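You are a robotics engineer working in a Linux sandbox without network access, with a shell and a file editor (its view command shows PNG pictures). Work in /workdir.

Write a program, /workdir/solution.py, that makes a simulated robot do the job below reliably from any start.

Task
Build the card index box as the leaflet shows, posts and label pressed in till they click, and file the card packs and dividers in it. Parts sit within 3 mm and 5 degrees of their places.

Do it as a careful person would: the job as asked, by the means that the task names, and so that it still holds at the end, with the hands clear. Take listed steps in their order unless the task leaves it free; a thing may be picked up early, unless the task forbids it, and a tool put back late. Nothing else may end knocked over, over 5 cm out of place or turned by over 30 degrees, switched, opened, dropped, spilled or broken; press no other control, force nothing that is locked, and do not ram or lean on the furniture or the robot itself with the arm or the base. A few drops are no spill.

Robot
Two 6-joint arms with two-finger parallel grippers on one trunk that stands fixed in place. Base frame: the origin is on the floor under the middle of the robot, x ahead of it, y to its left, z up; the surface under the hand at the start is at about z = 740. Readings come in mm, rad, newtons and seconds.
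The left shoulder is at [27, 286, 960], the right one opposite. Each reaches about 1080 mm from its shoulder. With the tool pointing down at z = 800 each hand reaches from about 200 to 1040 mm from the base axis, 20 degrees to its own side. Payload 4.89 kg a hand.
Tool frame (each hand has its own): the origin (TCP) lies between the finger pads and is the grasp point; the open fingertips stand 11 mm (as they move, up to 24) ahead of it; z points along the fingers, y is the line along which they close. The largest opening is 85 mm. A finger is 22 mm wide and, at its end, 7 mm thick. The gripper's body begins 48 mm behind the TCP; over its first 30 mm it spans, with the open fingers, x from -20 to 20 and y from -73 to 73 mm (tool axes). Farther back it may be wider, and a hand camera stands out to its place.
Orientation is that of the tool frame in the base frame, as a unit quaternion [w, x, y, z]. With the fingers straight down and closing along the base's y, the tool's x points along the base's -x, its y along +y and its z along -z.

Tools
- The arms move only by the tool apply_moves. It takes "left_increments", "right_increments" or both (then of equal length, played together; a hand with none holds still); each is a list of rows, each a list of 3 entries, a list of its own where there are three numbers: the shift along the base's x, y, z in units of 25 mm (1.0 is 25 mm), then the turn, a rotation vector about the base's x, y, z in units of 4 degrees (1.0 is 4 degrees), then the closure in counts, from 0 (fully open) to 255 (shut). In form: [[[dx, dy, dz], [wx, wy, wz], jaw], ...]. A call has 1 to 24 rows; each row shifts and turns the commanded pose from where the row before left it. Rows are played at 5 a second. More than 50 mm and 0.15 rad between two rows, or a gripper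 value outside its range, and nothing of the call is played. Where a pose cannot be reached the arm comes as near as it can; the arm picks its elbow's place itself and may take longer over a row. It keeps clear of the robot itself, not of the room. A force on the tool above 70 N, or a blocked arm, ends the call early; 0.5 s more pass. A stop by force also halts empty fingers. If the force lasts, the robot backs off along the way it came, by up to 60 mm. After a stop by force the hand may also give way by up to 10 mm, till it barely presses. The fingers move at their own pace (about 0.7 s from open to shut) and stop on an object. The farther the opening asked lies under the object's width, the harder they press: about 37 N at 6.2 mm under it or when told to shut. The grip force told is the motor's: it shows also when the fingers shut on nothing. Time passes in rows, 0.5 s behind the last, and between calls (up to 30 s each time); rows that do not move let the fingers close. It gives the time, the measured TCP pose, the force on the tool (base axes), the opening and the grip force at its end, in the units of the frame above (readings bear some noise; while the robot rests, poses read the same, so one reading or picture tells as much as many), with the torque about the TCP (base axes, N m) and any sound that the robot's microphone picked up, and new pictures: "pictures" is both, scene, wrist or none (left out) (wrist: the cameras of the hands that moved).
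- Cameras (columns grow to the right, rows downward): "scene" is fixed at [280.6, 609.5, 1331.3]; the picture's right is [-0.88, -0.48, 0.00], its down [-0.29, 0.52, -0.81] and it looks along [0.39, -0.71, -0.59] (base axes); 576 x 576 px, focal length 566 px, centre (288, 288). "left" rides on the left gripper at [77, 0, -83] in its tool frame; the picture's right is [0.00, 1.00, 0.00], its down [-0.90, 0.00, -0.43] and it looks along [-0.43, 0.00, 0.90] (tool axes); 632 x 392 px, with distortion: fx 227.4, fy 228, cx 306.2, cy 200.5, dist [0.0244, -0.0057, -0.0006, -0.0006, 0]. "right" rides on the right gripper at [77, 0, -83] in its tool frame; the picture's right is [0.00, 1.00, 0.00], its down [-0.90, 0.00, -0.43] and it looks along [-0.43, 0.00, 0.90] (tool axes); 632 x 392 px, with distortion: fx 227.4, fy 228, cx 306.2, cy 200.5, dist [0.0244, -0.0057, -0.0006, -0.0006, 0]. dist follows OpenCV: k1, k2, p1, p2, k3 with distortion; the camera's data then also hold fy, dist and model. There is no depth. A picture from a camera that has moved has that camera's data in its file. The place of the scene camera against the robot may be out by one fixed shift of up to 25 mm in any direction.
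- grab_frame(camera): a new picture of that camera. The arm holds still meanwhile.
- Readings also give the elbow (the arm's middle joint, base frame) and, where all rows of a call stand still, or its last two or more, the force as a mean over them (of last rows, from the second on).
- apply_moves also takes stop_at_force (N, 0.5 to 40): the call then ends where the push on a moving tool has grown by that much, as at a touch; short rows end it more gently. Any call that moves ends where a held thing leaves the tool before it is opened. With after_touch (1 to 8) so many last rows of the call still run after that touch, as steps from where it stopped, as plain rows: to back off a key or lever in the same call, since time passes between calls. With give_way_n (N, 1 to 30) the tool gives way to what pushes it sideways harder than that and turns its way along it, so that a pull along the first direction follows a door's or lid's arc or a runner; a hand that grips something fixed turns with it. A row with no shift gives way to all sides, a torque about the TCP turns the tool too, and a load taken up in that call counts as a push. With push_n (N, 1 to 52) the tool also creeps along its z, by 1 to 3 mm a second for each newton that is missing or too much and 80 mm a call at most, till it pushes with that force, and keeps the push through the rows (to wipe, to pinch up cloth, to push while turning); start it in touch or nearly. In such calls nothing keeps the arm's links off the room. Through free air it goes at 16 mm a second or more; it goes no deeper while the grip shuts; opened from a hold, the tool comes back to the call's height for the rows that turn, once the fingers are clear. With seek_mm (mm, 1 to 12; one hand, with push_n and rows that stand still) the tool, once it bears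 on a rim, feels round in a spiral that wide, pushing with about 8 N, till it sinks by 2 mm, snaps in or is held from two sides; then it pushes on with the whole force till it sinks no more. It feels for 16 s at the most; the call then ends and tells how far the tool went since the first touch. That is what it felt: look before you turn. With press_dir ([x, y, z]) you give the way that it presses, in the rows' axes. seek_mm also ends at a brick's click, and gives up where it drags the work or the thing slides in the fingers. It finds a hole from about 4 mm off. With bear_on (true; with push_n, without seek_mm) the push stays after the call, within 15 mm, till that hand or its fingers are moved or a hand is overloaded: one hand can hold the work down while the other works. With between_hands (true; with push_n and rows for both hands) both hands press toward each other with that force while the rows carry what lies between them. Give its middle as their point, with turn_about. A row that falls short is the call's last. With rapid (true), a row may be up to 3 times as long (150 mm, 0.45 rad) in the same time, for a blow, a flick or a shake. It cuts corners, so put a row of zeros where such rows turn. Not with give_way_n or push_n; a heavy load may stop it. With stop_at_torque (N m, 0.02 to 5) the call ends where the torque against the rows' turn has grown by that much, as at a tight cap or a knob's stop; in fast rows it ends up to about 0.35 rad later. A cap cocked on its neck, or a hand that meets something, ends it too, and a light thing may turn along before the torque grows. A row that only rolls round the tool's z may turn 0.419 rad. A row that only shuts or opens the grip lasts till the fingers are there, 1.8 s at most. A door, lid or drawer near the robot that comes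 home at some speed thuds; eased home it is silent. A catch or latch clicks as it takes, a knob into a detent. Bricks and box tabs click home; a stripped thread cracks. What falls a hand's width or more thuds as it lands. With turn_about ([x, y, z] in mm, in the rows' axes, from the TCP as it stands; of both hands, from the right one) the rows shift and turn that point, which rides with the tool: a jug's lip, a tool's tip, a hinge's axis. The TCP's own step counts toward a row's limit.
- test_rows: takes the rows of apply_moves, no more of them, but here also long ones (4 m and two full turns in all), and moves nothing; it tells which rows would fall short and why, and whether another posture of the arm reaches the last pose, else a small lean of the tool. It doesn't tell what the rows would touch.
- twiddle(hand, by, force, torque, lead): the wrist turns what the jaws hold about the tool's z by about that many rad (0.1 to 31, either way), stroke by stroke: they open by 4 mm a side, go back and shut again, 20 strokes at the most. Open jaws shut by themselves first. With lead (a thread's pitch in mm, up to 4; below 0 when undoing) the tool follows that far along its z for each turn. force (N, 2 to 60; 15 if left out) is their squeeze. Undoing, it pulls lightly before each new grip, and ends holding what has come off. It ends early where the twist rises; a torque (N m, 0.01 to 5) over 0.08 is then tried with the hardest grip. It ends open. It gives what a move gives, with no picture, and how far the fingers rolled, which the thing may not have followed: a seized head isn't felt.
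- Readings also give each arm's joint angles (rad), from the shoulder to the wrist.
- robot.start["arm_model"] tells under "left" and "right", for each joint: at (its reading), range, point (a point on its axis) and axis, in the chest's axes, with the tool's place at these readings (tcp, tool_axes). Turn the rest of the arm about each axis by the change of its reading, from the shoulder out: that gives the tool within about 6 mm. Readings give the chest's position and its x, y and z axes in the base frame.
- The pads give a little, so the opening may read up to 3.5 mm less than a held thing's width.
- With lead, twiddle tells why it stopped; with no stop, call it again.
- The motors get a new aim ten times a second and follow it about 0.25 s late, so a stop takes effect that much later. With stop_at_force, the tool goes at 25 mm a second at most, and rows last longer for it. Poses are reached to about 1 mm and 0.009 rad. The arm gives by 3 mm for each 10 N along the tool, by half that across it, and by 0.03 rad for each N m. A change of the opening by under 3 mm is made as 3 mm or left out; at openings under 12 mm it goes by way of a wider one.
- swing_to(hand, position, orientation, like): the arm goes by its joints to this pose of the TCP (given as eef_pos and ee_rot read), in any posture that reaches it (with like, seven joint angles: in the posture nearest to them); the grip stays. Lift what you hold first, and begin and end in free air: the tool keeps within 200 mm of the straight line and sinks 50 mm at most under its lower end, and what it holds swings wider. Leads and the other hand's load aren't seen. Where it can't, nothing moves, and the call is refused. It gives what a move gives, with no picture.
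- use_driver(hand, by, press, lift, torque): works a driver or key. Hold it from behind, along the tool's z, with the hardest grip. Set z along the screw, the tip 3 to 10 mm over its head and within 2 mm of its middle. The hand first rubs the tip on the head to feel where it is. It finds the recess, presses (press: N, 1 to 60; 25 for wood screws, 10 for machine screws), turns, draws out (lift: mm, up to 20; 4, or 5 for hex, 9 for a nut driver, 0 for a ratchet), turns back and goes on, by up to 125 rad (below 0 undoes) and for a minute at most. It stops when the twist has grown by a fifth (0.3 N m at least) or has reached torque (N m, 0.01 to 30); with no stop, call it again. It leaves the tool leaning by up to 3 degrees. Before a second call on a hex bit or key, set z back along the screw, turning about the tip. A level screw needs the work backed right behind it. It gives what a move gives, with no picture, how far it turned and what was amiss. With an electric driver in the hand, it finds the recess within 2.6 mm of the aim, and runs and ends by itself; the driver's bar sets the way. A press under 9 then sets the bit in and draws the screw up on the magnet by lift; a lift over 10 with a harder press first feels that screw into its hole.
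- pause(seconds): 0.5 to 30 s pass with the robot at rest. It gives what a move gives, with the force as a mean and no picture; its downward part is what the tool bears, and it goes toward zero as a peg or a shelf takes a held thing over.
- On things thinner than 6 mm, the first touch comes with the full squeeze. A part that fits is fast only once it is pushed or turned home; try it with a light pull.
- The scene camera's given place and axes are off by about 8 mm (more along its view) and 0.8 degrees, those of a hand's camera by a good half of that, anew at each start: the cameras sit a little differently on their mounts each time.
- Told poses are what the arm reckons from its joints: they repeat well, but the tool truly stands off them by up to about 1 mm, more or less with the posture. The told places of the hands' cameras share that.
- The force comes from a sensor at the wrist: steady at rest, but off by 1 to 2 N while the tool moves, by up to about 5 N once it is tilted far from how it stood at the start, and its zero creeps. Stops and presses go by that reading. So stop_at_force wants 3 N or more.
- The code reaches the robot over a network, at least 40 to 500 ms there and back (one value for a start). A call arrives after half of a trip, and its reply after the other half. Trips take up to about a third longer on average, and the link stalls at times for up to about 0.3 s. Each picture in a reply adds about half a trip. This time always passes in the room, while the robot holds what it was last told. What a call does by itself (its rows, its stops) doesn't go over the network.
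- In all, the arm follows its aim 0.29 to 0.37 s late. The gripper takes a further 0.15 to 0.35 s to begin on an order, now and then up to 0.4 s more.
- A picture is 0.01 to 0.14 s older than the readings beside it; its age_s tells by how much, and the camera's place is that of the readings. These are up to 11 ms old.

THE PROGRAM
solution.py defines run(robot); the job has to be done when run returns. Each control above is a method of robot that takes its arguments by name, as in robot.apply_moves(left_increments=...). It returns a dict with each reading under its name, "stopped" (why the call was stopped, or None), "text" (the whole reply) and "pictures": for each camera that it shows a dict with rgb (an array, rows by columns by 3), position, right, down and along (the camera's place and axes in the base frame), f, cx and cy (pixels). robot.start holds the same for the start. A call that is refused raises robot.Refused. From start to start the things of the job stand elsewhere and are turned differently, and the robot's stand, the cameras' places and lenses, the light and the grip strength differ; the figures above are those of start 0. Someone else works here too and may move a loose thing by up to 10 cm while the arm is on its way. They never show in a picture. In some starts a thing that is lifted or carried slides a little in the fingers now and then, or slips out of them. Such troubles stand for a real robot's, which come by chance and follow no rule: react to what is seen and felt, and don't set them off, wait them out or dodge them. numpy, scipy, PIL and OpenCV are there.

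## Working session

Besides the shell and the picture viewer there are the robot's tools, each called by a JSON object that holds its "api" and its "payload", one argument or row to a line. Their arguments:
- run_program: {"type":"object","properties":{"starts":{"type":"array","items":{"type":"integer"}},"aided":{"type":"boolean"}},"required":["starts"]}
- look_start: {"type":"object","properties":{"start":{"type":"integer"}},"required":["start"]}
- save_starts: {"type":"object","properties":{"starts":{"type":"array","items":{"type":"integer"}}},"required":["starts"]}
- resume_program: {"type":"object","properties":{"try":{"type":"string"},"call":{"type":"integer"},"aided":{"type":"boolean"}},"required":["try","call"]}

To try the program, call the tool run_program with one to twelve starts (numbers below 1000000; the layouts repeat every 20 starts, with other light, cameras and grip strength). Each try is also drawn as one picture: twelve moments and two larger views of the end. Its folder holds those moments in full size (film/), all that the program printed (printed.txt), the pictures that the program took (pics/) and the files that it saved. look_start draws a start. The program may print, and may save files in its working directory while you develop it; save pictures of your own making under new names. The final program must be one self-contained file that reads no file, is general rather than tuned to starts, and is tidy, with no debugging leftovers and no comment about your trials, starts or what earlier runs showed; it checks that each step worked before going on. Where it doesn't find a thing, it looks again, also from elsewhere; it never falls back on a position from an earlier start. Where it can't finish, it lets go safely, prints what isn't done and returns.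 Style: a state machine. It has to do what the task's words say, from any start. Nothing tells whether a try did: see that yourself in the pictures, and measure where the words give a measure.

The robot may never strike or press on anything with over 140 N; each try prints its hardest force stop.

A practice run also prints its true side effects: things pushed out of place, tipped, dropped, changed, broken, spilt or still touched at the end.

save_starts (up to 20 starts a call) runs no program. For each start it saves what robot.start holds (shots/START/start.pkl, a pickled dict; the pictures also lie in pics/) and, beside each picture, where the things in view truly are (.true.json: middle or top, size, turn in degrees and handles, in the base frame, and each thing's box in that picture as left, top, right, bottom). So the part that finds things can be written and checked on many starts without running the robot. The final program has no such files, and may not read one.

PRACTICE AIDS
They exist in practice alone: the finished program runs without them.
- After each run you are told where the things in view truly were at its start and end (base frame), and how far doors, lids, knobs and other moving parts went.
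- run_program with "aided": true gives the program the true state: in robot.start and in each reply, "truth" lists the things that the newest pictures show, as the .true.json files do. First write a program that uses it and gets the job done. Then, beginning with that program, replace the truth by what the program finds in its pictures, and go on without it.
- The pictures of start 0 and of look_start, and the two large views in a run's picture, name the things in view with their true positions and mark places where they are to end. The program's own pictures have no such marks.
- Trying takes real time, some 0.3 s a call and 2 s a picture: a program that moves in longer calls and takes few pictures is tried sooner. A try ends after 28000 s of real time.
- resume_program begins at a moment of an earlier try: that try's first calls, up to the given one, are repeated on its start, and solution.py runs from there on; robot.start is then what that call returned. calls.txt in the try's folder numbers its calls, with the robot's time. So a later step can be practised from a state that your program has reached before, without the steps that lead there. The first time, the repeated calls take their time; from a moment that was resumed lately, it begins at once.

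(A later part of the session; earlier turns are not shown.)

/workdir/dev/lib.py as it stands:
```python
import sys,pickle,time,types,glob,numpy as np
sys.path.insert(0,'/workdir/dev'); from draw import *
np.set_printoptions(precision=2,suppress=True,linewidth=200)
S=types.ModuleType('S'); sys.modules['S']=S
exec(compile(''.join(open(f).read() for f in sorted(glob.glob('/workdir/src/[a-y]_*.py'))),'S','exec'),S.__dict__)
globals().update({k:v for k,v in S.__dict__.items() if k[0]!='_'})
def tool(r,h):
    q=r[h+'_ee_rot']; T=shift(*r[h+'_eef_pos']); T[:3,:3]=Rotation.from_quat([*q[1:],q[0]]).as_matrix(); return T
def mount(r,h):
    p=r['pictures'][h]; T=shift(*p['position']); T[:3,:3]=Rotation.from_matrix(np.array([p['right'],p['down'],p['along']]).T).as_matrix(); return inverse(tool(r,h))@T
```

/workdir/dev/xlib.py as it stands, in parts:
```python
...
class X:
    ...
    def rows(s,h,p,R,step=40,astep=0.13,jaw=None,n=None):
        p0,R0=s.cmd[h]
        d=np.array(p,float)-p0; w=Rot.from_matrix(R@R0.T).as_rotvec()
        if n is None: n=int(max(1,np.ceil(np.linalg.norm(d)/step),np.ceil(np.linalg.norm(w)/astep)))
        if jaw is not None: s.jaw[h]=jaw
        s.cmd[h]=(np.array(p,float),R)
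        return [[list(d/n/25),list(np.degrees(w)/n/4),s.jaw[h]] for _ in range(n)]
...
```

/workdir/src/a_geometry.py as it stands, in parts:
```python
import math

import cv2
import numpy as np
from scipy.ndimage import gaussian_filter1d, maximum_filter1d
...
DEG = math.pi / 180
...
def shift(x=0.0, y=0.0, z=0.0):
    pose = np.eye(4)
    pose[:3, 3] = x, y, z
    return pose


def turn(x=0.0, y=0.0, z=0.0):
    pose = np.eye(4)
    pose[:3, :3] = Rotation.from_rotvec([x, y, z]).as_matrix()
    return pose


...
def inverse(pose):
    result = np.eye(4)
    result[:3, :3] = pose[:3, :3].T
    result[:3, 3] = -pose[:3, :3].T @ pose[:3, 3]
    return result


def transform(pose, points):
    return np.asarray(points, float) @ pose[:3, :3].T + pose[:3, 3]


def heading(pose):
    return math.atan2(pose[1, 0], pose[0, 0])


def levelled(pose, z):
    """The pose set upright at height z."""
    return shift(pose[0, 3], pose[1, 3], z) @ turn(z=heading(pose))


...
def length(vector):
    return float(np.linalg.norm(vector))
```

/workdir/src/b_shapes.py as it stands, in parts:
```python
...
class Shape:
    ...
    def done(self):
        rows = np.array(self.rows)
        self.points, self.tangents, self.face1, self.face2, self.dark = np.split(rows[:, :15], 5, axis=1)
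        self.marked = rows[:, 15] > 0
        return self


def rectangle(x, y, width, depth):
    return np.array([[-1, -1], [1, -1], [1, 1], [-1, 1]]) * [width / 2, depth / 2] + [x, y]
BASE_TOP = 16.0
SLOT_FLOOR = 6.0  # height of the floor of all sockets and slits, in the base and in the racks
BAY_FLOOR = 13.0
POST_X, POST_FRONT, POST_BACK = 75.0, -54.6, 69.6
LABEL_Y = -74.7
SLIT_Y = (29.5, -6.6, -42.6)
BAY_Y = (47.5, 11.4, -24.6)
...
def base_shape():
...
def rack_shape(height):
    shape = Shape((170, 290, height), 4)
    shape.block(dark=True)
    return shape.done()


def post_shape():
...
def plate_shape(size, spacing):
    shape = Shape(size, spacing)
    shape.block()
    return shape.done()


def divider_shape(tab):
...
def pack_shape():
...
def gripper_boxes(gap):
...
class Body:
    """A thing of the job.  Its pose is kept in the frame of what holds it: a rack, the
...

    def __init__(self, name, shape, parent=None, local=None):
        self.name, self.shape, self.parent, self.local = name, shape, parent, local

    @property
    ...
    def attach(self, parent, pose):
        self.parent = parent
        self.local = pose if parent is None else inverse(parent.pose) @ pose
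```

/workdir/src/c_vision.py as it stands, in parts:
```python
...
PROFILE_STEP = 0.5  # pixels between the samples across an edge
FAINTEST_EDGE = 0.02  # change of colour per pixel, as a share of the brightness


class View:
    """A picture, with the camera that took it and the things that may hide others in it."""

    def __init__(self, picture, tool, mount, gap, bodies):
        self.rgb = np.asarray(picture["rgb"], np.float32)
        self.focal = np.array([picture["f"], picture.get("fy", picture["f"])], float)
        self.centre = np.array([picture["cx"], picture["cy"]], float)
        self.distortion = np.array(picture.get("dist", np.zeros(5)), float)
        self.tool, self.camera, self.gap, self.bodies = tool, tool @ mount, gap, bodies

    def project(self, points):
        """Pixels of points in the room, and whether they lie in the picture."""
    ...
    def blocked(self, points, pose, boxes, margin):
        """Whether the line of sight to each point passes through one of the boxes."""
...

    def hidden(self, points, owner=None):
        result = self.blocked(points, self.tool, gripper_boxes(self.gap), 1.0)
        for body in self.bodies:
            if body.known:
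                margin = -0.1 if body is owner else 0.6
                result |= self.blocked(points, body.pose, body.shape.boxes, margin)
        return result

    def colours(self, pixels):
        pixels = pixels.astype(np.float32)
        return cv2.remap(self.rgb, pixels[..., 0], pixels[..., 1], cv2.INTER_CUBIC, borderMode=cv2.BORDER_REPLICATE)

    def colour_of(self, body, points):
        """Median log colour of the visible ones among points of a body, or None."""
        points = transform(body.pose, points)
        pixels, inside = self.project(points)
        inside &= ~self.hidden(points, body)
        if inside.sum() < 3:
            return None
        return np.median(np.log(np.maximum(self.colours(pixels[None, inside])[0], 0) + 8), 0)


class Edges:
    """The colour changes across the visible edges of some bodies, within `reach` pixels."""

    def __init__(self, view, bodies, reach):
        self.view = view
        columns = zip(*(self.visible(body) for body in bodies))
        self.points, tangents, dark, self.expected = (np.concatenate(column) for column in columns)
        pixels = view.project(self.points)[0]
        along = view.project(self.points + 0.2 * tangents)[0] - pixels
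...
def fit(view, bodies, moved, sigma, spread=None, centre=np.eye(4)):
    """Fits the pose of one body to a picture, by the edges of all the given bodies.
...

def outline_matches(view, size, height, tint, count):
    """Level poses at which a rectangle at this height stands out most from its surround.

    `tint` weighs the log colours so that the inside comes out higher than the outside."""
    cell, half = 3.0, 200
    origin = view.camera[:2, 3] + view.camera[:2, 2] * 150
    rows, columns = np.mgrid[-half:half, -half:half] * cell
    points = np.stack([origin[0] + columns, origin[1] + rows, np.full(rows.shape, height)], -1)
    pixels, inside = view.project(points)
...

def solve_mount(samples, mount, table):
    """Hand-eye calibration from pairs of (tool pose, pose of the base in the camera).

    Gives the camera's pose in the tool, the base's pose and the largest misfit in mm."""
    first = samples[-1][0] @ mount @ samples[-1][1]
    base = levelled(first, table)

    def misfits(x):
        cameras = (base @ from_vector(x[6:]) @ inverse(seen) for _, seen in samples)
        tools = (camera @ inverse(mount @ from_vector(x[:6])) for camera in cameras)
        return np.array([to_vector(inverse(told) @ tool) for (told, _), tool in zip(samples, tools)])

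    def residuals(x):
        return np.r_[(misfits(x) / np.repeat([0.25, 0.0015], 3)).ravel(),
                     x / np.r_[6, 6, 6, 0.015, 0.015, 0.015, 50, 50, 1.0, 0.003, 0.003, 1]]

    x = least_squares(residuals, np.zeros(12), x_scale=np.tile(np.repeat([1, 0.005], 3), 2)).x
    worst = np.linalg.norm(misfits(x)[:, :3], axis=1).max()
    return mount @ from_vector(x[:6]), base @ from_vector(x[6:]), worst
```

View /workdir/pics/a.png

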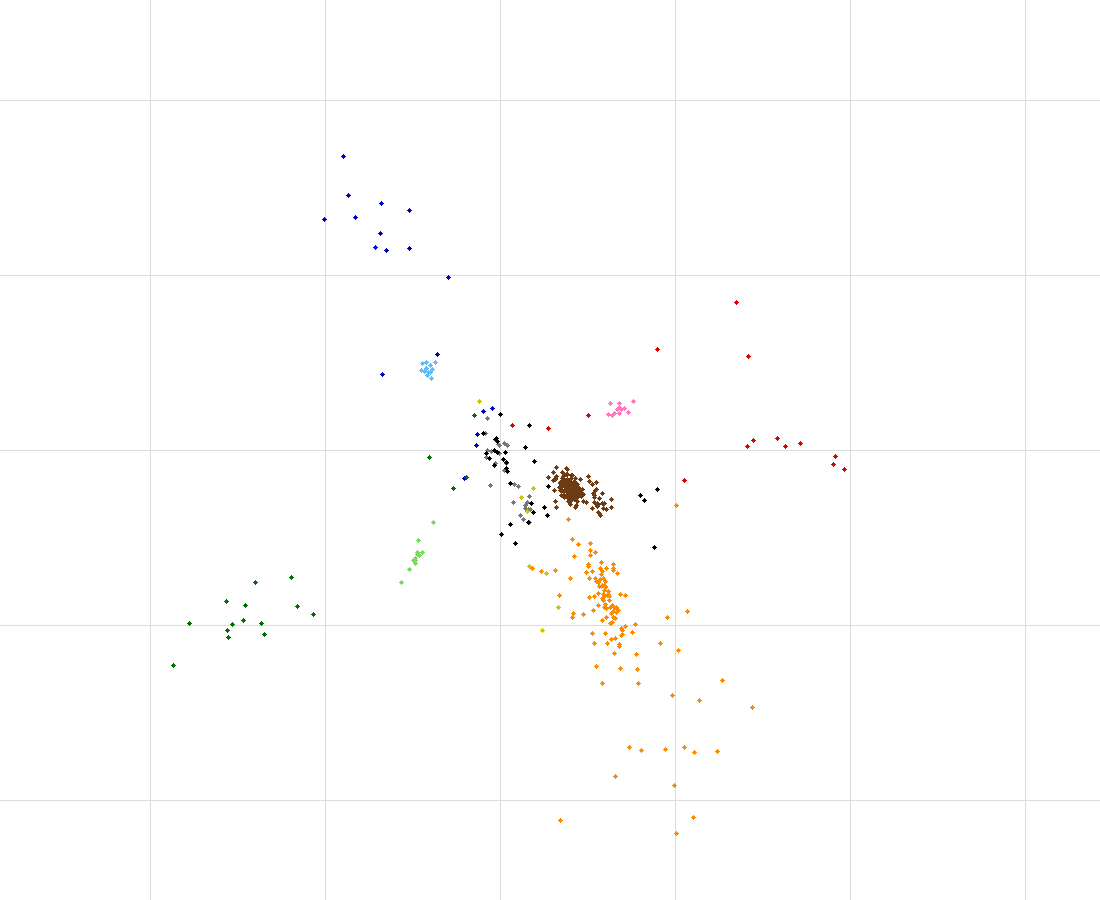

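```bash
cd /workdir; python3 - <<'E'
import re
p='src/b_shapes.py'; s=open(p).read()
s=s.replace('''        self.marked = rows[:, 15] > 0
        return self
''','''        self.marked = rows[:, 15] > 0
        low, high = self.boxes[0]
        self.inner = low + (high - low) * (0.1 + 0.8 * qmc.Sobol(3, seed=0).random(64))
        return self
''')
s=s.replace('''    def __init__(self, name, shape, parent=None, local=None):
        self.name, self.shape, self.parent, self.local = name, shape, parent, local
''','''    def __init__(self, name, shape, paint=None, parent=None, local=None):
        self.name, self.shape, self.paint, self.parent, self.local = name, shape, paint, parent, local
''')
open(p,'w').write(s)
p='src/c_vision.py'; s=open(p).read()
a=s.index('    def colour_of'); b=s.index('class Edges')
s=s[:a]+'''    def paint_share(self, body):
        """The share of a body's visible area that has its colour, or None if it is out of sight."""
        points = transform(body.pose, body.shape.inner)
        pixels, inside = self.project(points)
        inside &= ~self.hidden(points, body, own=False)
        if inside.sum() < 8:
            return None
        return has_paint(chroma(self.colours(pixels[None, inside])[0]) - self.white, body.paint).mean()


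'''+s[b:]
s=s.replace('''    def hidden(self, points, owner=None):''','''    def hidden(self, points, owner=None, own=True):''')
s=s.replace('''            if body.known:
                margin''','''            if body.known and (own or body is not owner):
                margin''')
s=s.replace('''    def __init__(self, picture, tool, mount, gap, bodies):''','''    def __init__(self, picture, tool, mount, gap, white, bodies):''')
s=s.replace('''        self.tool, self.camera, self.gap, self.bodies = tool, tool @ mount, gap, bodies
''','''        self.tool, self.camera, self.gap = tool, tool @ mount, gap
        self.white, self.bodies = white, bodies
''')
s=s.replace('''

class View:''','''

def chroma(rgb):
    """Log red and log blue over green: a colour without its brightness."""
    logs = np.log(np.maximum(np.asarray(rgb, np.float32), 0) + 8)
    return logs[..., [0, 2]] - logs[..., [1]]


def has_paint(chromas, paint):
    along = chromas @ paint / length(paint)
    across = chromas @ [-paint[1], paint[0]] / length(paint)
    return (along > 0.4 * length(paint)) & (np.abs(across) < 0.4 * along + 0.02)


class View:''')
open(p,'w').write(s)
E
cat > src/d_kit.py <<'E'
# --------------------------------------------------------------------------
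# The kit, and the steps of the leaflet
# --------------------------------------------------------------------------

TABLE = 740.0
POST_TOP = SLOT_FLOOR + 68

# Chroma of each colour, against that of the table.
PAINT = {"base": (0.21, -0.11), "post": (0.31, -0.45), "label": (0.15, -0.35), "panel": (0.08, -0.16),
         "green pack": (-0.24, -0.31), "blue pack": (-0.21, 0.23), "pink pack": (0.34, 0.12),
         "green divider": (-0.72, -0.46), "blue divider": (-0.35, 0.65), "red divider": (0.8, 0.0)}


@dataclass(frozen=True)
class Kind:
    """How the parts of one kind are handled."""
    side: str  # the hand that fetches them
    depth: float  # how far the fingertips reach below the top
    opening: float  # of the fingers on the way to the part
    entry: float  # height over the seat at which the part meets what guides it
    play: tuple  # how far it may sit off the middle of a slot, along and about its axes
    clicks: bool = False


POST = Kind("right", 22, 32, 10, (0.3, 0.3, 0.3, 0.01, 0.01, 0.02), clicks=True)
LABEL = Kind("right", 14, 22, 10, (0.3, 0.3, 0.3, 0.03, 0.003, 0.01), clicks=True)
PANEL = Kind("left", 16, 20, 58, (0.7, 0.3, 0.3, 0.04, 0.002, 0.005))
PACK = Kind("right", 11, 36, 3, (0.8, 0.8, 0.3, 0.005, 0.002, 0.01))
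DIVIDER = Kind("left", 12, 20, 10, (0.7, 0.3, 0.3, 0.04, 0.002, 0.005))


class Part(Body):
    """A part, with its slot in a rack and its seat in the base."""

    def __init__(self, name, kind, shape, paint, rack, slot, seat, grip_x=0.0):
        super().__init__(name, shape, np.array(PAINT[paint]), rack, shift(*slot, SLOT_FLOOR))
        self.kind, self.rack, self.slot, self.seat, self.grip_x = kind, rack, self.local, seat, grip_x


class Kit:
    def __init__(self):
        self.base = Body("base", base_shape(), np.array(PAINT["base"]))
        self.card_rack = Body("card rack", rack_shape(14))
        self.panel_rack = Body("panel rack", rack_shape(18))
        self.parts = [*self.posts(), self.label(), *self.panels(), *self.cards()]
        self.bodies = [self.base, self.card_rack, self.panel_rack, *self.parts]

    def posts(self):
        corners = [(x, y) for y in (POST_BACK, POST_FRONT) for x in (-POST_X, POST_X)]
        for number, (slot_x, (x, y)) in enumerate(zip((-66, -22, 22, 66), corners), 1):
            yield Part(f"post {number}", POST, post_shape(), "post", self.card_rack, (slot_x, -60),
                       shift(x, y, SLOT_FLOOR))

    def label(self):
        return Part("label holder", LABEL, plate_shape((50, 5, 34), 1.5), "label", self.card_rack, (0, -118),
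                    shift(0, LABEL_Y, SLOT_FLOOR))

    def panels(self):
        middle = (POST_FRONT + POST_BACK) / 2
        for name, span, slot_y, seat in (("back", 141, -126, shift(0, POST_BACK, BASE_TOP)),
                                         ("front", 141, -42, shift(0, POST_FRONT, BASE_TOP)),
                                         ("left", 115, -84, shift(-POST_X, middle, BASE_TOP) @ turn(z=90 * DEG)),
                                         ("right", 115, 0, shift(POST_X, middle, BASE_TOP) @ turn(z=-90 * DEG))):
            yield Part(f"{name} panel", PANEL, plate_shape((span, 3, 58), 2.5), "panel", self.panel_rack,
                       (0, slot_y), seat)

    def cards(self):
        """From the back to the front: a pack, then the divider before it."""
        for row, (pack, divider) in enumerate((("green", "green"), ("blue", "blue"), ("pink", "red"))):
            pack, divider, tab = f"{pack} pack", f"{divider} divider", 42 * (1 - row)
            yield Part(pack, PACK, pack_shape(), pack, self.card_rack, (0, 2 + 56 * row),
                       shift(0, BAY_Y[row], BAY_FLOOR))
            yield Part(divider, DIVIDER, divider_shape(tab), divider, self.panel_rack, (0, 126 - 42 * row),
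                       shift(0, SLIT_Y[row], SLOT_FLOOR), grip_x=tab)

    def on(self, holder):
        return [part for part in self.parts if part.parent is holder]


E
cat > src/e_hand.py <<'E'
# --------------------------------------------------------------------------
# The hands
# --------------------------------------------------------------------------

FAST, CAREFUL, SLOW = 40.0, 12.0, 2.0  # mm for each row
ROW_TURN = 0.12  # rad for each row
JAW_GAPS, JAW_COUNTS = (0, 2.8, 8.4, 18.5, 28.3, 45.1, 65.2, 85.1), (255, 245, 230, 200, 170, 120, 60, 0)


def camera_pose(picture):
    pose = shift(*picture["position"])
    pose[:3, :3] = Rotation.from_matrix(np.c_[picture["right"], picture["down"], picture["along"]]).as_matrix()
    return pose


class Hand:
    """One arm with its gripper and its camera."""

    def __init__(self, robot, side, kit):
        self.robot, self.side, self.kit = robot, side, kit
        self.sign = 1 if side == "left" else -1
        self.take(robot.start)
        self.aim, self.jaw = self.pose, 0
        self.told_mount = self.mount = inverse(self.pose) @ camera_pose(robot.start["pictures"][side])
        self.white = np.zeros(2)

    def take(self, reply):
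        w, x, y, z = reply[f"{self.side}_ee_rot"]
        self.pose = shift(*reply[f"{self.side}_eef_pos"])
        self.pose[:3, :3] = Rotation.from_quat([x, y, z, w]).as_matrix()
        self.force = np.array(reply.get(f"{self.side}_mean force", reply[f"{self.side}_wrist_force"]), float)
        self.gap = reply[f"{self.side}_finger_gap"]
        self.reply = reply

    def rows_to(self, target, speed):
        step = target[:3, 3] - self.aim[:3, 3]
        spin = Rotation.from_matrix(target[:3, :3] @ self.aim[:3, :3].T).as_rotvec()
        count = max(1, math.ceil(length(step) / speed), math.ceil(length(spin) / ROW_TURN))
        self.aim = target
        return [[(step / count / 25).tolist(), (spin / count / (4 * DEG)).tolist(), self.jaw]] * count

    def still(self, count):
        return [[[0, 0, 0], [0, 0, 0], self.jaw]] * count

    def play(self, rows, **options):
        """Plays rows, and tells whether they ran to their end."""
        for first in range(0, len(rows), 24):
            self.take(self.robot.apply_moves(**{f"{self.side}_increments": rows[first:first + 24]}, **options))
            if self.reply["stopped"]:
                self.aim = self.pose
                return False
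        return True

    def move(self, *targets, speed=FAST, **options):
        return self.play([row for target in targets for row in self.rows_to(target, speed)], **options)

    def set_opening(self, gap):
        self.jaw = int(round(np.interp(gap, JAW_GAPS, JAW_COUNTS)))

    def grip(self, gap):
        self.set_opening(gap)
        self.play(self.still(4))

    def look(self):
        self.play(self.still(1), pictures="wrist")
        picture = self.reply["pictures"][self.side]
        self.pose = camera_pose(picture) @ inverse(self.told_mount)
        return View(picture, self.pose, self.mount, self.gap, self.white, self.kit.bodies)


E
python3 - <<'E'
p='/workdir/src/a_geometry.py'; s=open(p).read()
s=s.replace("import math\n","import math\nfrom dataclasses import dataclass\nfrom enum import Enum, auto\n",1)
open(p,'w').write(s)
E
cat > dev/t2.py <<'E'
from lib import *
ims=[]
for s in [0,1,2,3,4,6,10,12,13,16,17,19]:
    L=pickle.load(open(f'runs/007_start{s}/log.pkl','rb')); st=L[-1][2]
    K=Kit()
    for h,rack in (('left',K.panel_rack),('right',K.card_rack)):
        M=mount(st,h)
        r=[l[2] for l in L if l[0]=='survey' and l[1]==h][0]
        grp=[rack]+K.on(rack)
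        v=View(r['pictures'][h],tool(r,h),M,85,np.median(chroma(r['pictures'][h]['rgb'][:200]).reshape(-1,2),0),grp); t0=time.time()
        res=[]
        for m in outline_matches(v,(170,290),740+rack.shape.size[2],(-.33,-.33,-.33),3):
            for q in range(2):
                rack.local=levelled(m@turn(z=q*math.pi),740)
                sup=fit(v,grp,rack,(20,20,5,.01,.01,.2),(12,12,8,0,0,.06))
                sh=[v.paint_share(b) or 0 for b in grp[1:]]
                res.append((sup+np.mean(sh),sup,rack.local,sh))
        res.sort(key=lambda a:-a[0]); rack.local=res[0][2]
        print(s,h,np.array([a[:2] for a in res[:4]]).ravel(),rack.local[:3,3],round(heading(rack.local)/DEG,1),round(time.time()-t0,1), np.array(res[0][3]))
E
python3 dev/t2.py
```

```text
0 left [1.5  0.7  1.49 0.7  0.8  0.45 0.52 0.44] [657.83 251.56 730.37] -90.0 1.4 [0.98 0.81 0.98 0.13 0.9  1.   0.78]
0 right [1.74 0.84 0.57 0.42 0.47 0.37 0.42 0.36] [ 660.28 -212.94  734.75] -90.1 1.9 [1.   1.   1.   1.   0.96 0.73 0.73 0.73]
1 left [1.52 0.69 1.36 0.59 0.83 0.43 0.48 0.45] [658.53 247.26 732.47] -90.0 1.4 [0.98 0.65 0.91 0.35 0.92 1.   0.98]
1 right [0.73 0.5  0.57 0.43 0.51 0.39 0.46 0.43] [ 671.27 -221.49  737.92] -89.8 1.9 [0.06 0.18 0.16 0.05 0.   0.38 0.44 0.59]
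2 left [1.13 0.52 0.96 0.62 0.5  0.44 0.46 0.46] [601.17 152.55 734.18] -90.2 1.3 [0.   0.91 1.   0.   1.   1.   0.37]
2 right [1.72 0.88 0.6  0.45 0.56 0.5  0.53 0.43] [ 613.34 -319.56  732.63] -90.3 2.0 [1.   1.   1.   1.   0.65 0.62 0.7  0.71]
3 left [1.39 0.62 1.38 0.59 1.31 0.56 0.57 0.43] [662.27 256.03 735.06] -89.9 1.4 [1.   0.54 0.8  0.   1.   1.   1.  ]
3 right [1.61 0.81 0.82 0.41 0.46 0.36 0.37 0.36] [ 666.34 -209.16  732.53] -89.8 1.9 [1.   1.   1.   1.   1.   0.73 0.   0.73]
4 left [1.17 0.55 0.71 0.46 0.69 0.61 0.68 0.53] [598.62 206.6  733.26] -90.4 1.3 [0.   0.87 0.98 0.04 0.97 0.93 0.53]
4 right [0.53 0.46 0.44 0.36 0.44 0.37 0.4  0.4 ] [622.31 207.07 748.39] -90.7 1.8 [0.   0.04 0.   0.   0.19 0.   0.32 0.  ]
6 left [1.32 0.61 0.73 0.4  0.67 0.53 0.57 0.54] [606.63 252.85 731.54] -90.0 1.3 [0.   0.8  0.72 0.48 0.93 1.   1.  ]
6 right [1.45 0.78 0.54 0.38 0.41 0.37 0.39 0.33] [ 601.92 -214.89  741.6 ] -78.7 1.8 [1.   1.   1.   0.95 0.   0.   0.71 0.73]
10 left [1.24 0.52 1.16 0.59 0.61 0.61 0.61 0.61] [708.83 208.98 735.26] -90.3 1.4 [0.94 0.48 0.93 0.17 0.82 0.88 0.78]
10 right [0.44 0.44 0.44 0.44 0.43 0.43 0.42 0.42] [704.61 216.76 731.84] -89.2 1.9 [0 0 0 0 0 0 0 0]
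12 left [1.41 0.64 1.4  0.63 1.33 0.61 0.48 0.48] [654.   257.51 736.96] -89.6 1.4 [0.91 0.5  0.85 0.15 1.   1.   1.  ]
12 right [1.77 0.93 0.69 0.47 0.48 0.35 0.46 0.41] [ 654.72 -233.11  743.03] -94.2 1.9 [1.   1.   1.   1.   0.65 0.68 0.68 0.73]
13 left [1.   0.61 0.63 0.35 0.63 0.49 0.61 0.39] [608.46 210.69 750.94] -89.7 1.6 [0.   0.98 0.96 0.09 0.55 0.   0.13]
13 right [1.46 0.82 0.61 0.45 0.53 0.42 0.52 0.52] [ 598.81 -258.22  742.78] -90.1 2.0 [1.   0.98 0.98 1.   0.   0.52 0.7  0.  ]
16 left [1.53 0.72 1.31 0.62 1.25 0.46 0.54 0.45] [657.81 250.23 740.03] -89.4 1.4 [1.   0.59 0.89 0.17 1.   1.   1.  ]
16 right [0.45 0.41 0.44 0.31 0.41 0.35 0.39 0.35] [ 612.23 -220.95  751.42] 89.9 2.0 [0.   0.   0.   0.   0.   0.02 0.29 0.  ]
17 left [1.29 0.57 0.74 0.43 0.62 0.45 0.61 0.57] [597.6  203.03 743.69] -89.4 1.4 [0.   0.98 0.98 0.17 0.98 0.98 1.  ]
17 right [0.63 0.45 0.53 0.53 0.51 0.33 0.45 0.32] [633.58 200.96 749.31] -90.9 1.9 [0.   0.75 0.19 0.   0.02 0.   0.51 0.  ]
19 left [1.28 0.79 1.07 0.53 0.82 0.41 0.57 0.55] [756.12 201.49 737.21] -90.0 1.4 [0.31 0.   0.15 0.   0.98 1.   1.  ]
19 right [1.78 0.89 0.58 0.43 0.48 0.38 0.42 0.42] [ 757.34 -262.09  728.86] -90.1 2.0 [1.   1.   1.   1.   1.   0.7  0.68 0.75]
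```

```bash
cd /workdir; python3 - <<'E'
p='src/c_vision.py'; s=open(p).read()
a=s.index('def outline_matches'); b=s.index('def solve_mount')
s=s[:a]+'''def search_grid(view):
    """Level points under the camera, SEARCH_CELL apart."""
    origin = view.camera[:2, 3] + view.camera[:2, 2] * 150
    rows, columns = np.mgrid[-150:150, -150:150] * SEARCH_CELL
    return np.stack([origin[0] + columns, origin[1] + rows, np.zeros(rows.shape)], -1)


def best_poses(grid, scores_by_yaw, count):
    """The level poses with the highest scores, a little apart from each other."""
    best, best_yaw = np.full(grid.shape[:2], -np.inf), np.zeros(grid.shape[:2])
    for yaw, score in scores_by_yaw:
        best_yaw[score > best] = yaw
        best = np.maximum(best, score)
    poses = []
    for _ in range(count):
        row, column = np.unravel_index(best.argmax(), best.shape)
        poses.append(shift(*grid[row, column]) @ turn(z=best_yaw[row, column]))
        best[max(row - 5, 0):row + 6, max(column - 5, 0):column + 6] = -np.inf
    return poses


def outline_matches(view, body, count):
    """Level moves of a body, from the origin, that put its top's outline on edges of its colour."""
    grid = search_grid(view)
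    points = grid + transform(body.pose, [0, 0, body.shape.size[2]])
    pixels, inside = view.project(points)
    inside &= ~view.blocked(points.reshape(-1, 3), view.tool, gripper_boxes(view.gap), 4.0).reshape(inside.shape)
    feature = chroma(view.colours(pixels)) @ body.paint / length(body.paint)
    feature -= 0.7 * np.log(np.maximum(view.colours(pixels).mean(2), 0) + 8)
    slope = np.stack(np.gradient(cv2.GaussianBlur(feature, (0, 0), 1.0))[::-1], -1)
    slope *= (inside / (np.linalg.norm(slope, axis=2) + 0.05))[..., None]
    slope = cv2.GaussianBlur(slope.astype(np.float32), (0, 0), 1.0)

    half = body.shape.size[:2] / 2
    radius = math.ceil(length(half) / SEARCH_CELL) + 3
    y, x = np.mgrid[-radius:radius + 1, -radius:radius + 1] * SEARCH_CELL

    def score(yaw):
        u, v = x * math.cos(yaw) + y * math.sin(yaw), y * math.cos(yaw) - x * math.sin(yaw)
        mask = np.clip(0.5 - np.maximum(np.abs(u) - half[0], np.abs(v) - half[1]) / SEARCH_CELL, 0, 1)
        template = np.stack(np.gradient(mask)[::-1], -1).astype(np.float32)
        return np.pad(cv2.matchTemplate(slope, template, cv2.TM_CCORR), radius)

    return best_poses(grid, ((yaw, score(yaw)) for yaw in np.arange(0, 180, 3) * DEG), count)


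def paint_matches(view, bodies, count):
    """Level moves of some bodies, from the origin, that put most of them on their own colours."""
    grid, border = search_grid(view), 80
    chromas = chroma(cv2.GaussianBlur(view.rgb, (0, 0), 0.7)) - view.white
    samples = []
    for body in bodies:
        mask = cv2.GaussianBlur(has_paint(chromas, body.paint).astype(np.float32), (0, 0), 1.5)
        for point in transform(body.pose, body.shape.inner[:64 // 2 ** (len(bodies) // 3)]):
            pixels, inside = view.project(grid + [0, 0, point[2]])
            layer = cv2.remap(mask, pixels.astype(np.float32), None, cv2.INTER_LINEAR) * inside
            samples.append((point, np.pad(layer, border)))

    def score(yaw):
        total, spin = np.zeros(grid.shape[:2], np.float32), turn(z=yaw)
        for point, layer in samples:
            column, row = np.rint(transform(spin, point)[:2] / SEARCH_CELL).astype(int) + border
            total += layer[row:row + len(total), column:column + len(total)]
        return total

    return best_poses(grid, ((yaw, score(yaw)) for yaw in np.arange(0, 360, 3) * DEG), count)


'''+s[b:]
s=s.replace('''FAINTEST_EDGE = 0.02''','''SEARCH_CELL = 3.0  # mm between the places tried in a search over the table
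FAINTEST_EDGE = 0.02''')
open(p,'w').write(s)
E
cat > dev/t2.py <<'E'
from lib import *
ims=[]
for s in [0,1,2,3,4,6,10,12,13,16,17,19]:
    L=pickle.load(open(f'runs/007_start{s}/log.pkl','rb')); st=L[-1][2]
    K=Kit()
    for h,rack in (('left',K.panel_rack),('right',K.card_rack)):
        M=mount(st,h)
        r=[l[2] for l in L if l[0]=='survey' and l[1]==h][0]
        grp=[rack]+K.on(rack)
        v=View(r['pictures'][h],tool(r,h),M,85,np.median(chroma(r['pictures'][h]['rgb'][:200]).reshape(-1,2),0),grp); t0=time.time()
        res=[]; rack.local=rest=shift(z=740)
        for m in paint_matches(v,grp[1:],2):
                rack.local=m@rest
                sup=fit(v,grp,rack,(20,20,5,.01,.01,.2),(10,10,8,0,0,.06))
                sh=[v.paint_share(b) or 0 for b in grp[1:]]
                res.append((sup+np.mean(sh),sup,rack.local,sh))
        res.sort(key=lambda a:-a[0]); rack.local=res[0][2]
        print(s,h,np.array([a[:2] for a in res[:4]]).ravel(),rack.local[:3,3],round(heading(rack.local)/DEG,1),round(time.time()-t0,1), np.array(res[0][3]))
    for p in K.on(rack):
        if p.kind is PACK and (v.paint_share(p) or 0)<.3:
            p.attach(None,rest); res=[]
            for m in paint_matches(v,[p],3):
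                p.local=m@rest
                sup=fit(v,[p],p,(20,20,5,.01,.01,.2),(10,10,8,0,0,.12)); res.append((sup,v.paint_share(p),p.local[:3,3],heading(p.local)/DEG))
            print('   ',p.name,res)
    b=K.base; b.local=rest; v.bodies=[b]; res=[]
    for m in outline_matches(v,b,2):
        for q in range(4):
            b.local=m@turn(z=q*math.pi/2)@rest
            res.append((fit(v,[b],b,(20,20,5,.01,.01,.2),(8,8,0,0,0,.06)),v.paint_share(b) or 0))
    print('    base',np.array(sorted(res)[::-1][:3]).ravel())
E
python3 dev/t2.py
```

```text
0 left [1.49 0.69 1.49 0.7 ] [657.87 251.54 730.45] -90.0 1.6 [0.98 0.81 0.98 0.15 0.9  1.   0.77]
0 right [1.74 0.84 1.29 0.45] [ 660.28 -212.94  734.74] -90.1 2.1 [1.   1.   1.   1.   0.96 0.73 0.73 0.73]
    base [0.95 0.94 0.57 0.97 0.37 0.03]
1 left [1.52 0.7  1.52 0.69] [658.4  247.31 732.16] -90.0 1.9 [0.98 0.65 0.91 0.33 0.92 1.   0.98]
1 right [1.75 0.88 1.31 0.45] [ 656.09 -220.89  734.73] -90.1 2.2 [1.   1.   1.   1.   0.69 0.73 0.75 0.75]
    base [0.89 0.95 0.57 0.98 0.38 0.95]
2 left [0.7  0.13 0.69 0.12] [672.58 535.31 730.48] 176.5 1.9 [1. 1. 1. 1. 0. 0. 0.]
2 right [1.72 0.88 1.31 0.46] [ 613.34 -319.56  732.63] -90.3 2.2 [1.   1.   1.   1.   0.65 0.62 0.7  0.71]
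    base [0.82 1.   0.59 0.98 0.34 0.03]
3 left [1.47 0.67 1.33 0.56] [663.56 256.36 738.95] -90.2 1.8 [0.96 0.7  0.93 0.02 0.95 1.   0.98]
3 right [1.61 0.81 1.13 0.37] [ 666.34 -209.16  732.53] -89.8 2.0 [1.   1.   1.   1.   1.   0.73 0.   0.73]
    blue pack [(np.float64(0.9), np.float64(0.6875), array([ 787.68, -306.52,  732.44]), -179.5657598670728), (np.float64(0.9055555555555556), np.float64(0.71875), array([ 787.69, -306.53,  732.42]), 0.43683306214587747), (np.float64(0.2983425414364641), np.float64(0.671875), array([ 766.94, -304.01,  743.85]), 157.25874116112632)]
    base [0.99 0.97 0.5  0.97 0.38 0.  ]
4 left [0.92 0.35 0.82 0.25] [555.6  603.21 731.38] 92.5 1.4 [1.   0.98 1.   1.   0.   0.   0.  ]
4 right [1.75 0.87 1.41 0.52] [ 608.68 -261.36  740.41] -89.8 1.8 [1.   1.   1.   1.   0.96 0.63 0.7  0.71]
    base [0.96 0.92 0.6  0.95 0.38 0.98]
6 left [1.32 0.61 1.31 0.61] [606.22 252.22 729.51] -89.6 1.5 [0.   0.81 0.8  0.46 0.92 1.   1.  ]
6 right [1.45 0.78 1.12 0.46] [ 601.92 -214.89  741.6 ] -78.7 1.9 [1.   1.   1.   0.95 0.   0.   0.71 0.73]
    green pack [(np.float64(0.9585253456221198), np.float64(0.734375), array([ 675.38, -322.98,  740.61]), 175.8014486863222), (np.float64(0.5933014354066986), np.float64(0.671875), array([ 649.47, -321.62,  738.32]), 175.7800305007352), (np.float64(0.5483870967741935), np.float64(0.703125), array([ 701.19, -326.06,  736.12]), 175.71463171861038)]
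    base [0.92 0.98 0.52 0.91 0.45 0.05]
10 left [1.17 0.59 1.1  0.54] [702.19 207.38 727.28] -90.0 1.4 [0.74 0.   0.17 0.24 0.92 0.97 1.  ]
10 right [1.76 0.87 1.76 0.87] [ 697.33 -265.16  746.53] -90.1 1.7 [1.   1.   1.   1.   1.   0.71 0.71 0.7 ]
    base [0.81 1.   0.81 1.   0.45 1.  ]
12 left [1.4  0.63 1.39 0.62] [653.94 257.53 736.8 ] -89.6 1.3 [0.91 0.52 0.85 0.13 1.   1.   1.  ]
12 right [1.77 0.93 1.35 0.51] [ 654.72 -233.11  743.03] -94.2 1.7 [1.   1.   1.   1.   0.65 0.68 0.68 0.73]
    base [0.98 0.94 0.59 0.91 0.38 0.98]
13 left [1.2  0.54 1.2  0.53] [603.19 210.79 744.51] -89.4 1.4 [0.   0.93 1.   0.09 1.   0.93 0.67]
13 right [1.47 0.82 1.37 0.72] [ 598.8  -258.22  742.78] -90.1 2.1 [1.   0.98 0.98 1.   0.   0.52 0.7  0.  ]
    pink pack [(np.float64(0.9209302325581395), np.float64(0.703125), array([ 763.71, -328.25,  741.1 ]), 95.67036874823654), (np.float64(0.4838709677419355), np.float64(0.75), array([ 765.95, -354.15,  742.53]), 95.56253885151293), (np.float64(0.2695035460992908), np.float64(0.6206896551724138), array([ 744.12, -276.49,  738.68]), -66.8245702128485)]
    base [0.89 0.91 0.71 0.91 0.61 0.94]
16 left [1.53 0.72 1.26 0.47] [657.87 250.37 740.1 ] -89.4 1.5 [1.   0.57 0.89 0.17 1.   1.   1.  ]
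16 right [1.59 0.8  1.28 0.5 ] [ 655.26 -218.67  740.68] -90.3 2.0 [1.   1.   0.95 1.   0.9  0.73 0.02 0.68]
    blue pack [(np.float64(0.1787709497206704), np.float64(0.7894736842105263), array([ 625.63, -314.76,  741.36]), -105.47643349932926), (np.float64(0.9723502304147466), np.float64(0.75), array([ 674.08, -323.8 ,  740.07]), -178.71768147682127), (np.float64(0.20238095238095238), np.float64(0.7258064516129032), array([ 641.79, -323.61,  742.3 ]), -54.90791283191828)]
    base [0.92 0.98 0.7  0.98 0.37 0.98]
17 left [1.35 0.63 1.31 0.59] [594.13 206.3  736.33] -89.8 1.6 [0.   0.98 1.   0.2  0.88 1.   1.  ]
17 right [1.52 0.81 1.17 0.46] [ 609.35 -261.62  737.92] -90.5 1.9 [1.   1.   1.   1.   0.33 0.   0.7  0.7 ]
    green pack [(np.float64(0.4595959595959596), np.float64(0.53125), array([749.55, 198.31, 742.63]), -92.44120242393998), (np.float64(0.8815165876777251), np.float64(0.734375), array([ 642.8 , -368.48,  736.93]), 174.06339618273245), (np.float64(0.18848167539267016), np.float64(0.5873015873015873), array([ 577.52, -371.39,  739.65]), 46.509406773022256)]
    base [0.77 1.   0.61 0.98 0.37 1.  ]
19 left [1.25 0.76 1.17 0.66] [756.17 201.56 736.87] -90.1 1.6 [0.31 0.   0.11 0.   0.98 1.   1.  ]
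19 right [1.78 0.89 1.78 0.89] [ 757.34 -262.09  728.86] -90.1 2.1 [1.   1.   1.   1.   1.   0.7  0.68 0.75]
    base [0.96 0.98 0.62 1.   0.4  0.06]
```

```bash
cd /workdir; ls src dev; sed -n 1,70p src/c_vision.py
```

```text
dev:
cam.py
draw.py
fit0.py
he0.py
lib.py
pnp.pkl
rect.py
t1.py
t2.py
t3.py
xlib.py

src:
a_geometry.py
b_shapes.py
c_vision.py
d_kit.py
e_hand.py
# --------------------------------------------------------------------------
# Seeing: shapes are fitted to the edges in a hand camera's picture
# --------------------------------------------------------------------------

PROFILE_STEP = 0.5  # pixels between the samples across an edge
SEARCH_CELL = 3.0  # mm between the places tried in a search over the table
FAINTEST_EDGE = 0.02  # change of colour per pixel, as a share of the brightness


def chroma(rgb):
    """Log red and log blue over green: a colour without its brightness."""
    logs = np.log(np.maximum(np.asarray(rgb, np.float32), 0) + 8)
    return logs[..., [0, 2]] - logs[..., [1]]


def has_paint(chromas, paint):
    along = chromas @ paint / length(paint)
    across = chromas @ [-paint[1], paint[0]] / length(paint)
    return (along > 0.4 * length(paint)) & (np.abs(across) < 0.4 * along + 0.02)


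class View:
    """A picture, with the camera that took it and the things that may hide others in it."""

    def __init__(self, picture, tool, mount, gap, white, bodies):
        self.rgb = np.asarray(picture["rgb"], np.float32)
        self.focal = np.array([picture["f"], picture.get("fy", picture["f"])], float)
        self.centre = np.array([picture["cx"], picture["cy"]], float)
        self.distortion = np.array(picture.get("dist", np.zeros(5)), float)
        self.tool, self.camera, self.gap = tool, tool @ mount, gap
        self.white, self.bodies = white, bodies

    def project(self, points):
        """Pixels of points in the room, and whether they lie in the picture."""
        local = transform(inverse(self.camera), points)
        depth = np.maximum(local[..., 2], 1.0)
        x, y = np.clip(local[..., 0] / depth, -2, 2), np.clip(local[..., 1] / depth, -2, 2)
        k1, k2, p1, p2, k3 = self.distortion
        r2 = x * x + y * y
        radial = 1 + r2 * (k1 + r2 * (k2 + r2 * k3))
        pixels = np.stack([x * radial + 2 * p1 * x * y + p2 * (r2 + 2 * x * x),
                           y * radial + p1 * (r2 + 2 * y * y) + 2 * p2 * x * y], -1) * self.focal + self.centre
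        limit = np.array(self.rgb.shape[1::-1]) - 5
        return pixels, (local[..., 2] > 20) & np.all((pixels > 4) & (pixels < limit), -1)

    def pixel_rate(self, points, normals):
        """Pixels that each point moves along its normal for a millimetre along the room's axes."""
        pixels = self.project(points)[0]
        return np.stack([((self.project(points + 0.1 * axis)[0] - pixels) * normals).sum(1) * 10
                         for axis in np.eye(3)], 1)

    def blocked(self, points, pose, boxes, margin):
        """Whether the line of sight to each point passes through one of the boxes."""
        eye = transform(inverse(pose), self.camera[:3, 3])
        rays = transform(inverse(pose), points) - eye
        rays[np.abs(rays) < 1e-9] = 1e-9
        result = np.zeros(len(points), bool)
        for low, high in boxes:
            a, b = (low - margin - eye) / rays, (high + margin - eye) / rays
            enter, leave = np.minimum(a, b).max(1), np.maximum(a, b).min(1)
            result |= (enter < leave) & (enter < 1) & (leave > 0)
        return result

    def hidden(self, points, owner=None, own=True):
        result = self.blocked(points, self.tool, gripper_boxes(self.gap), 1.0)
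        for body in self.bodies:
            if body.known and (own or body is not owner):
                margin = -0.1 if body is owner else 0.6
                result |= self.blocked(points, body.pose, body.shape.boxes, margin)
        return result
```

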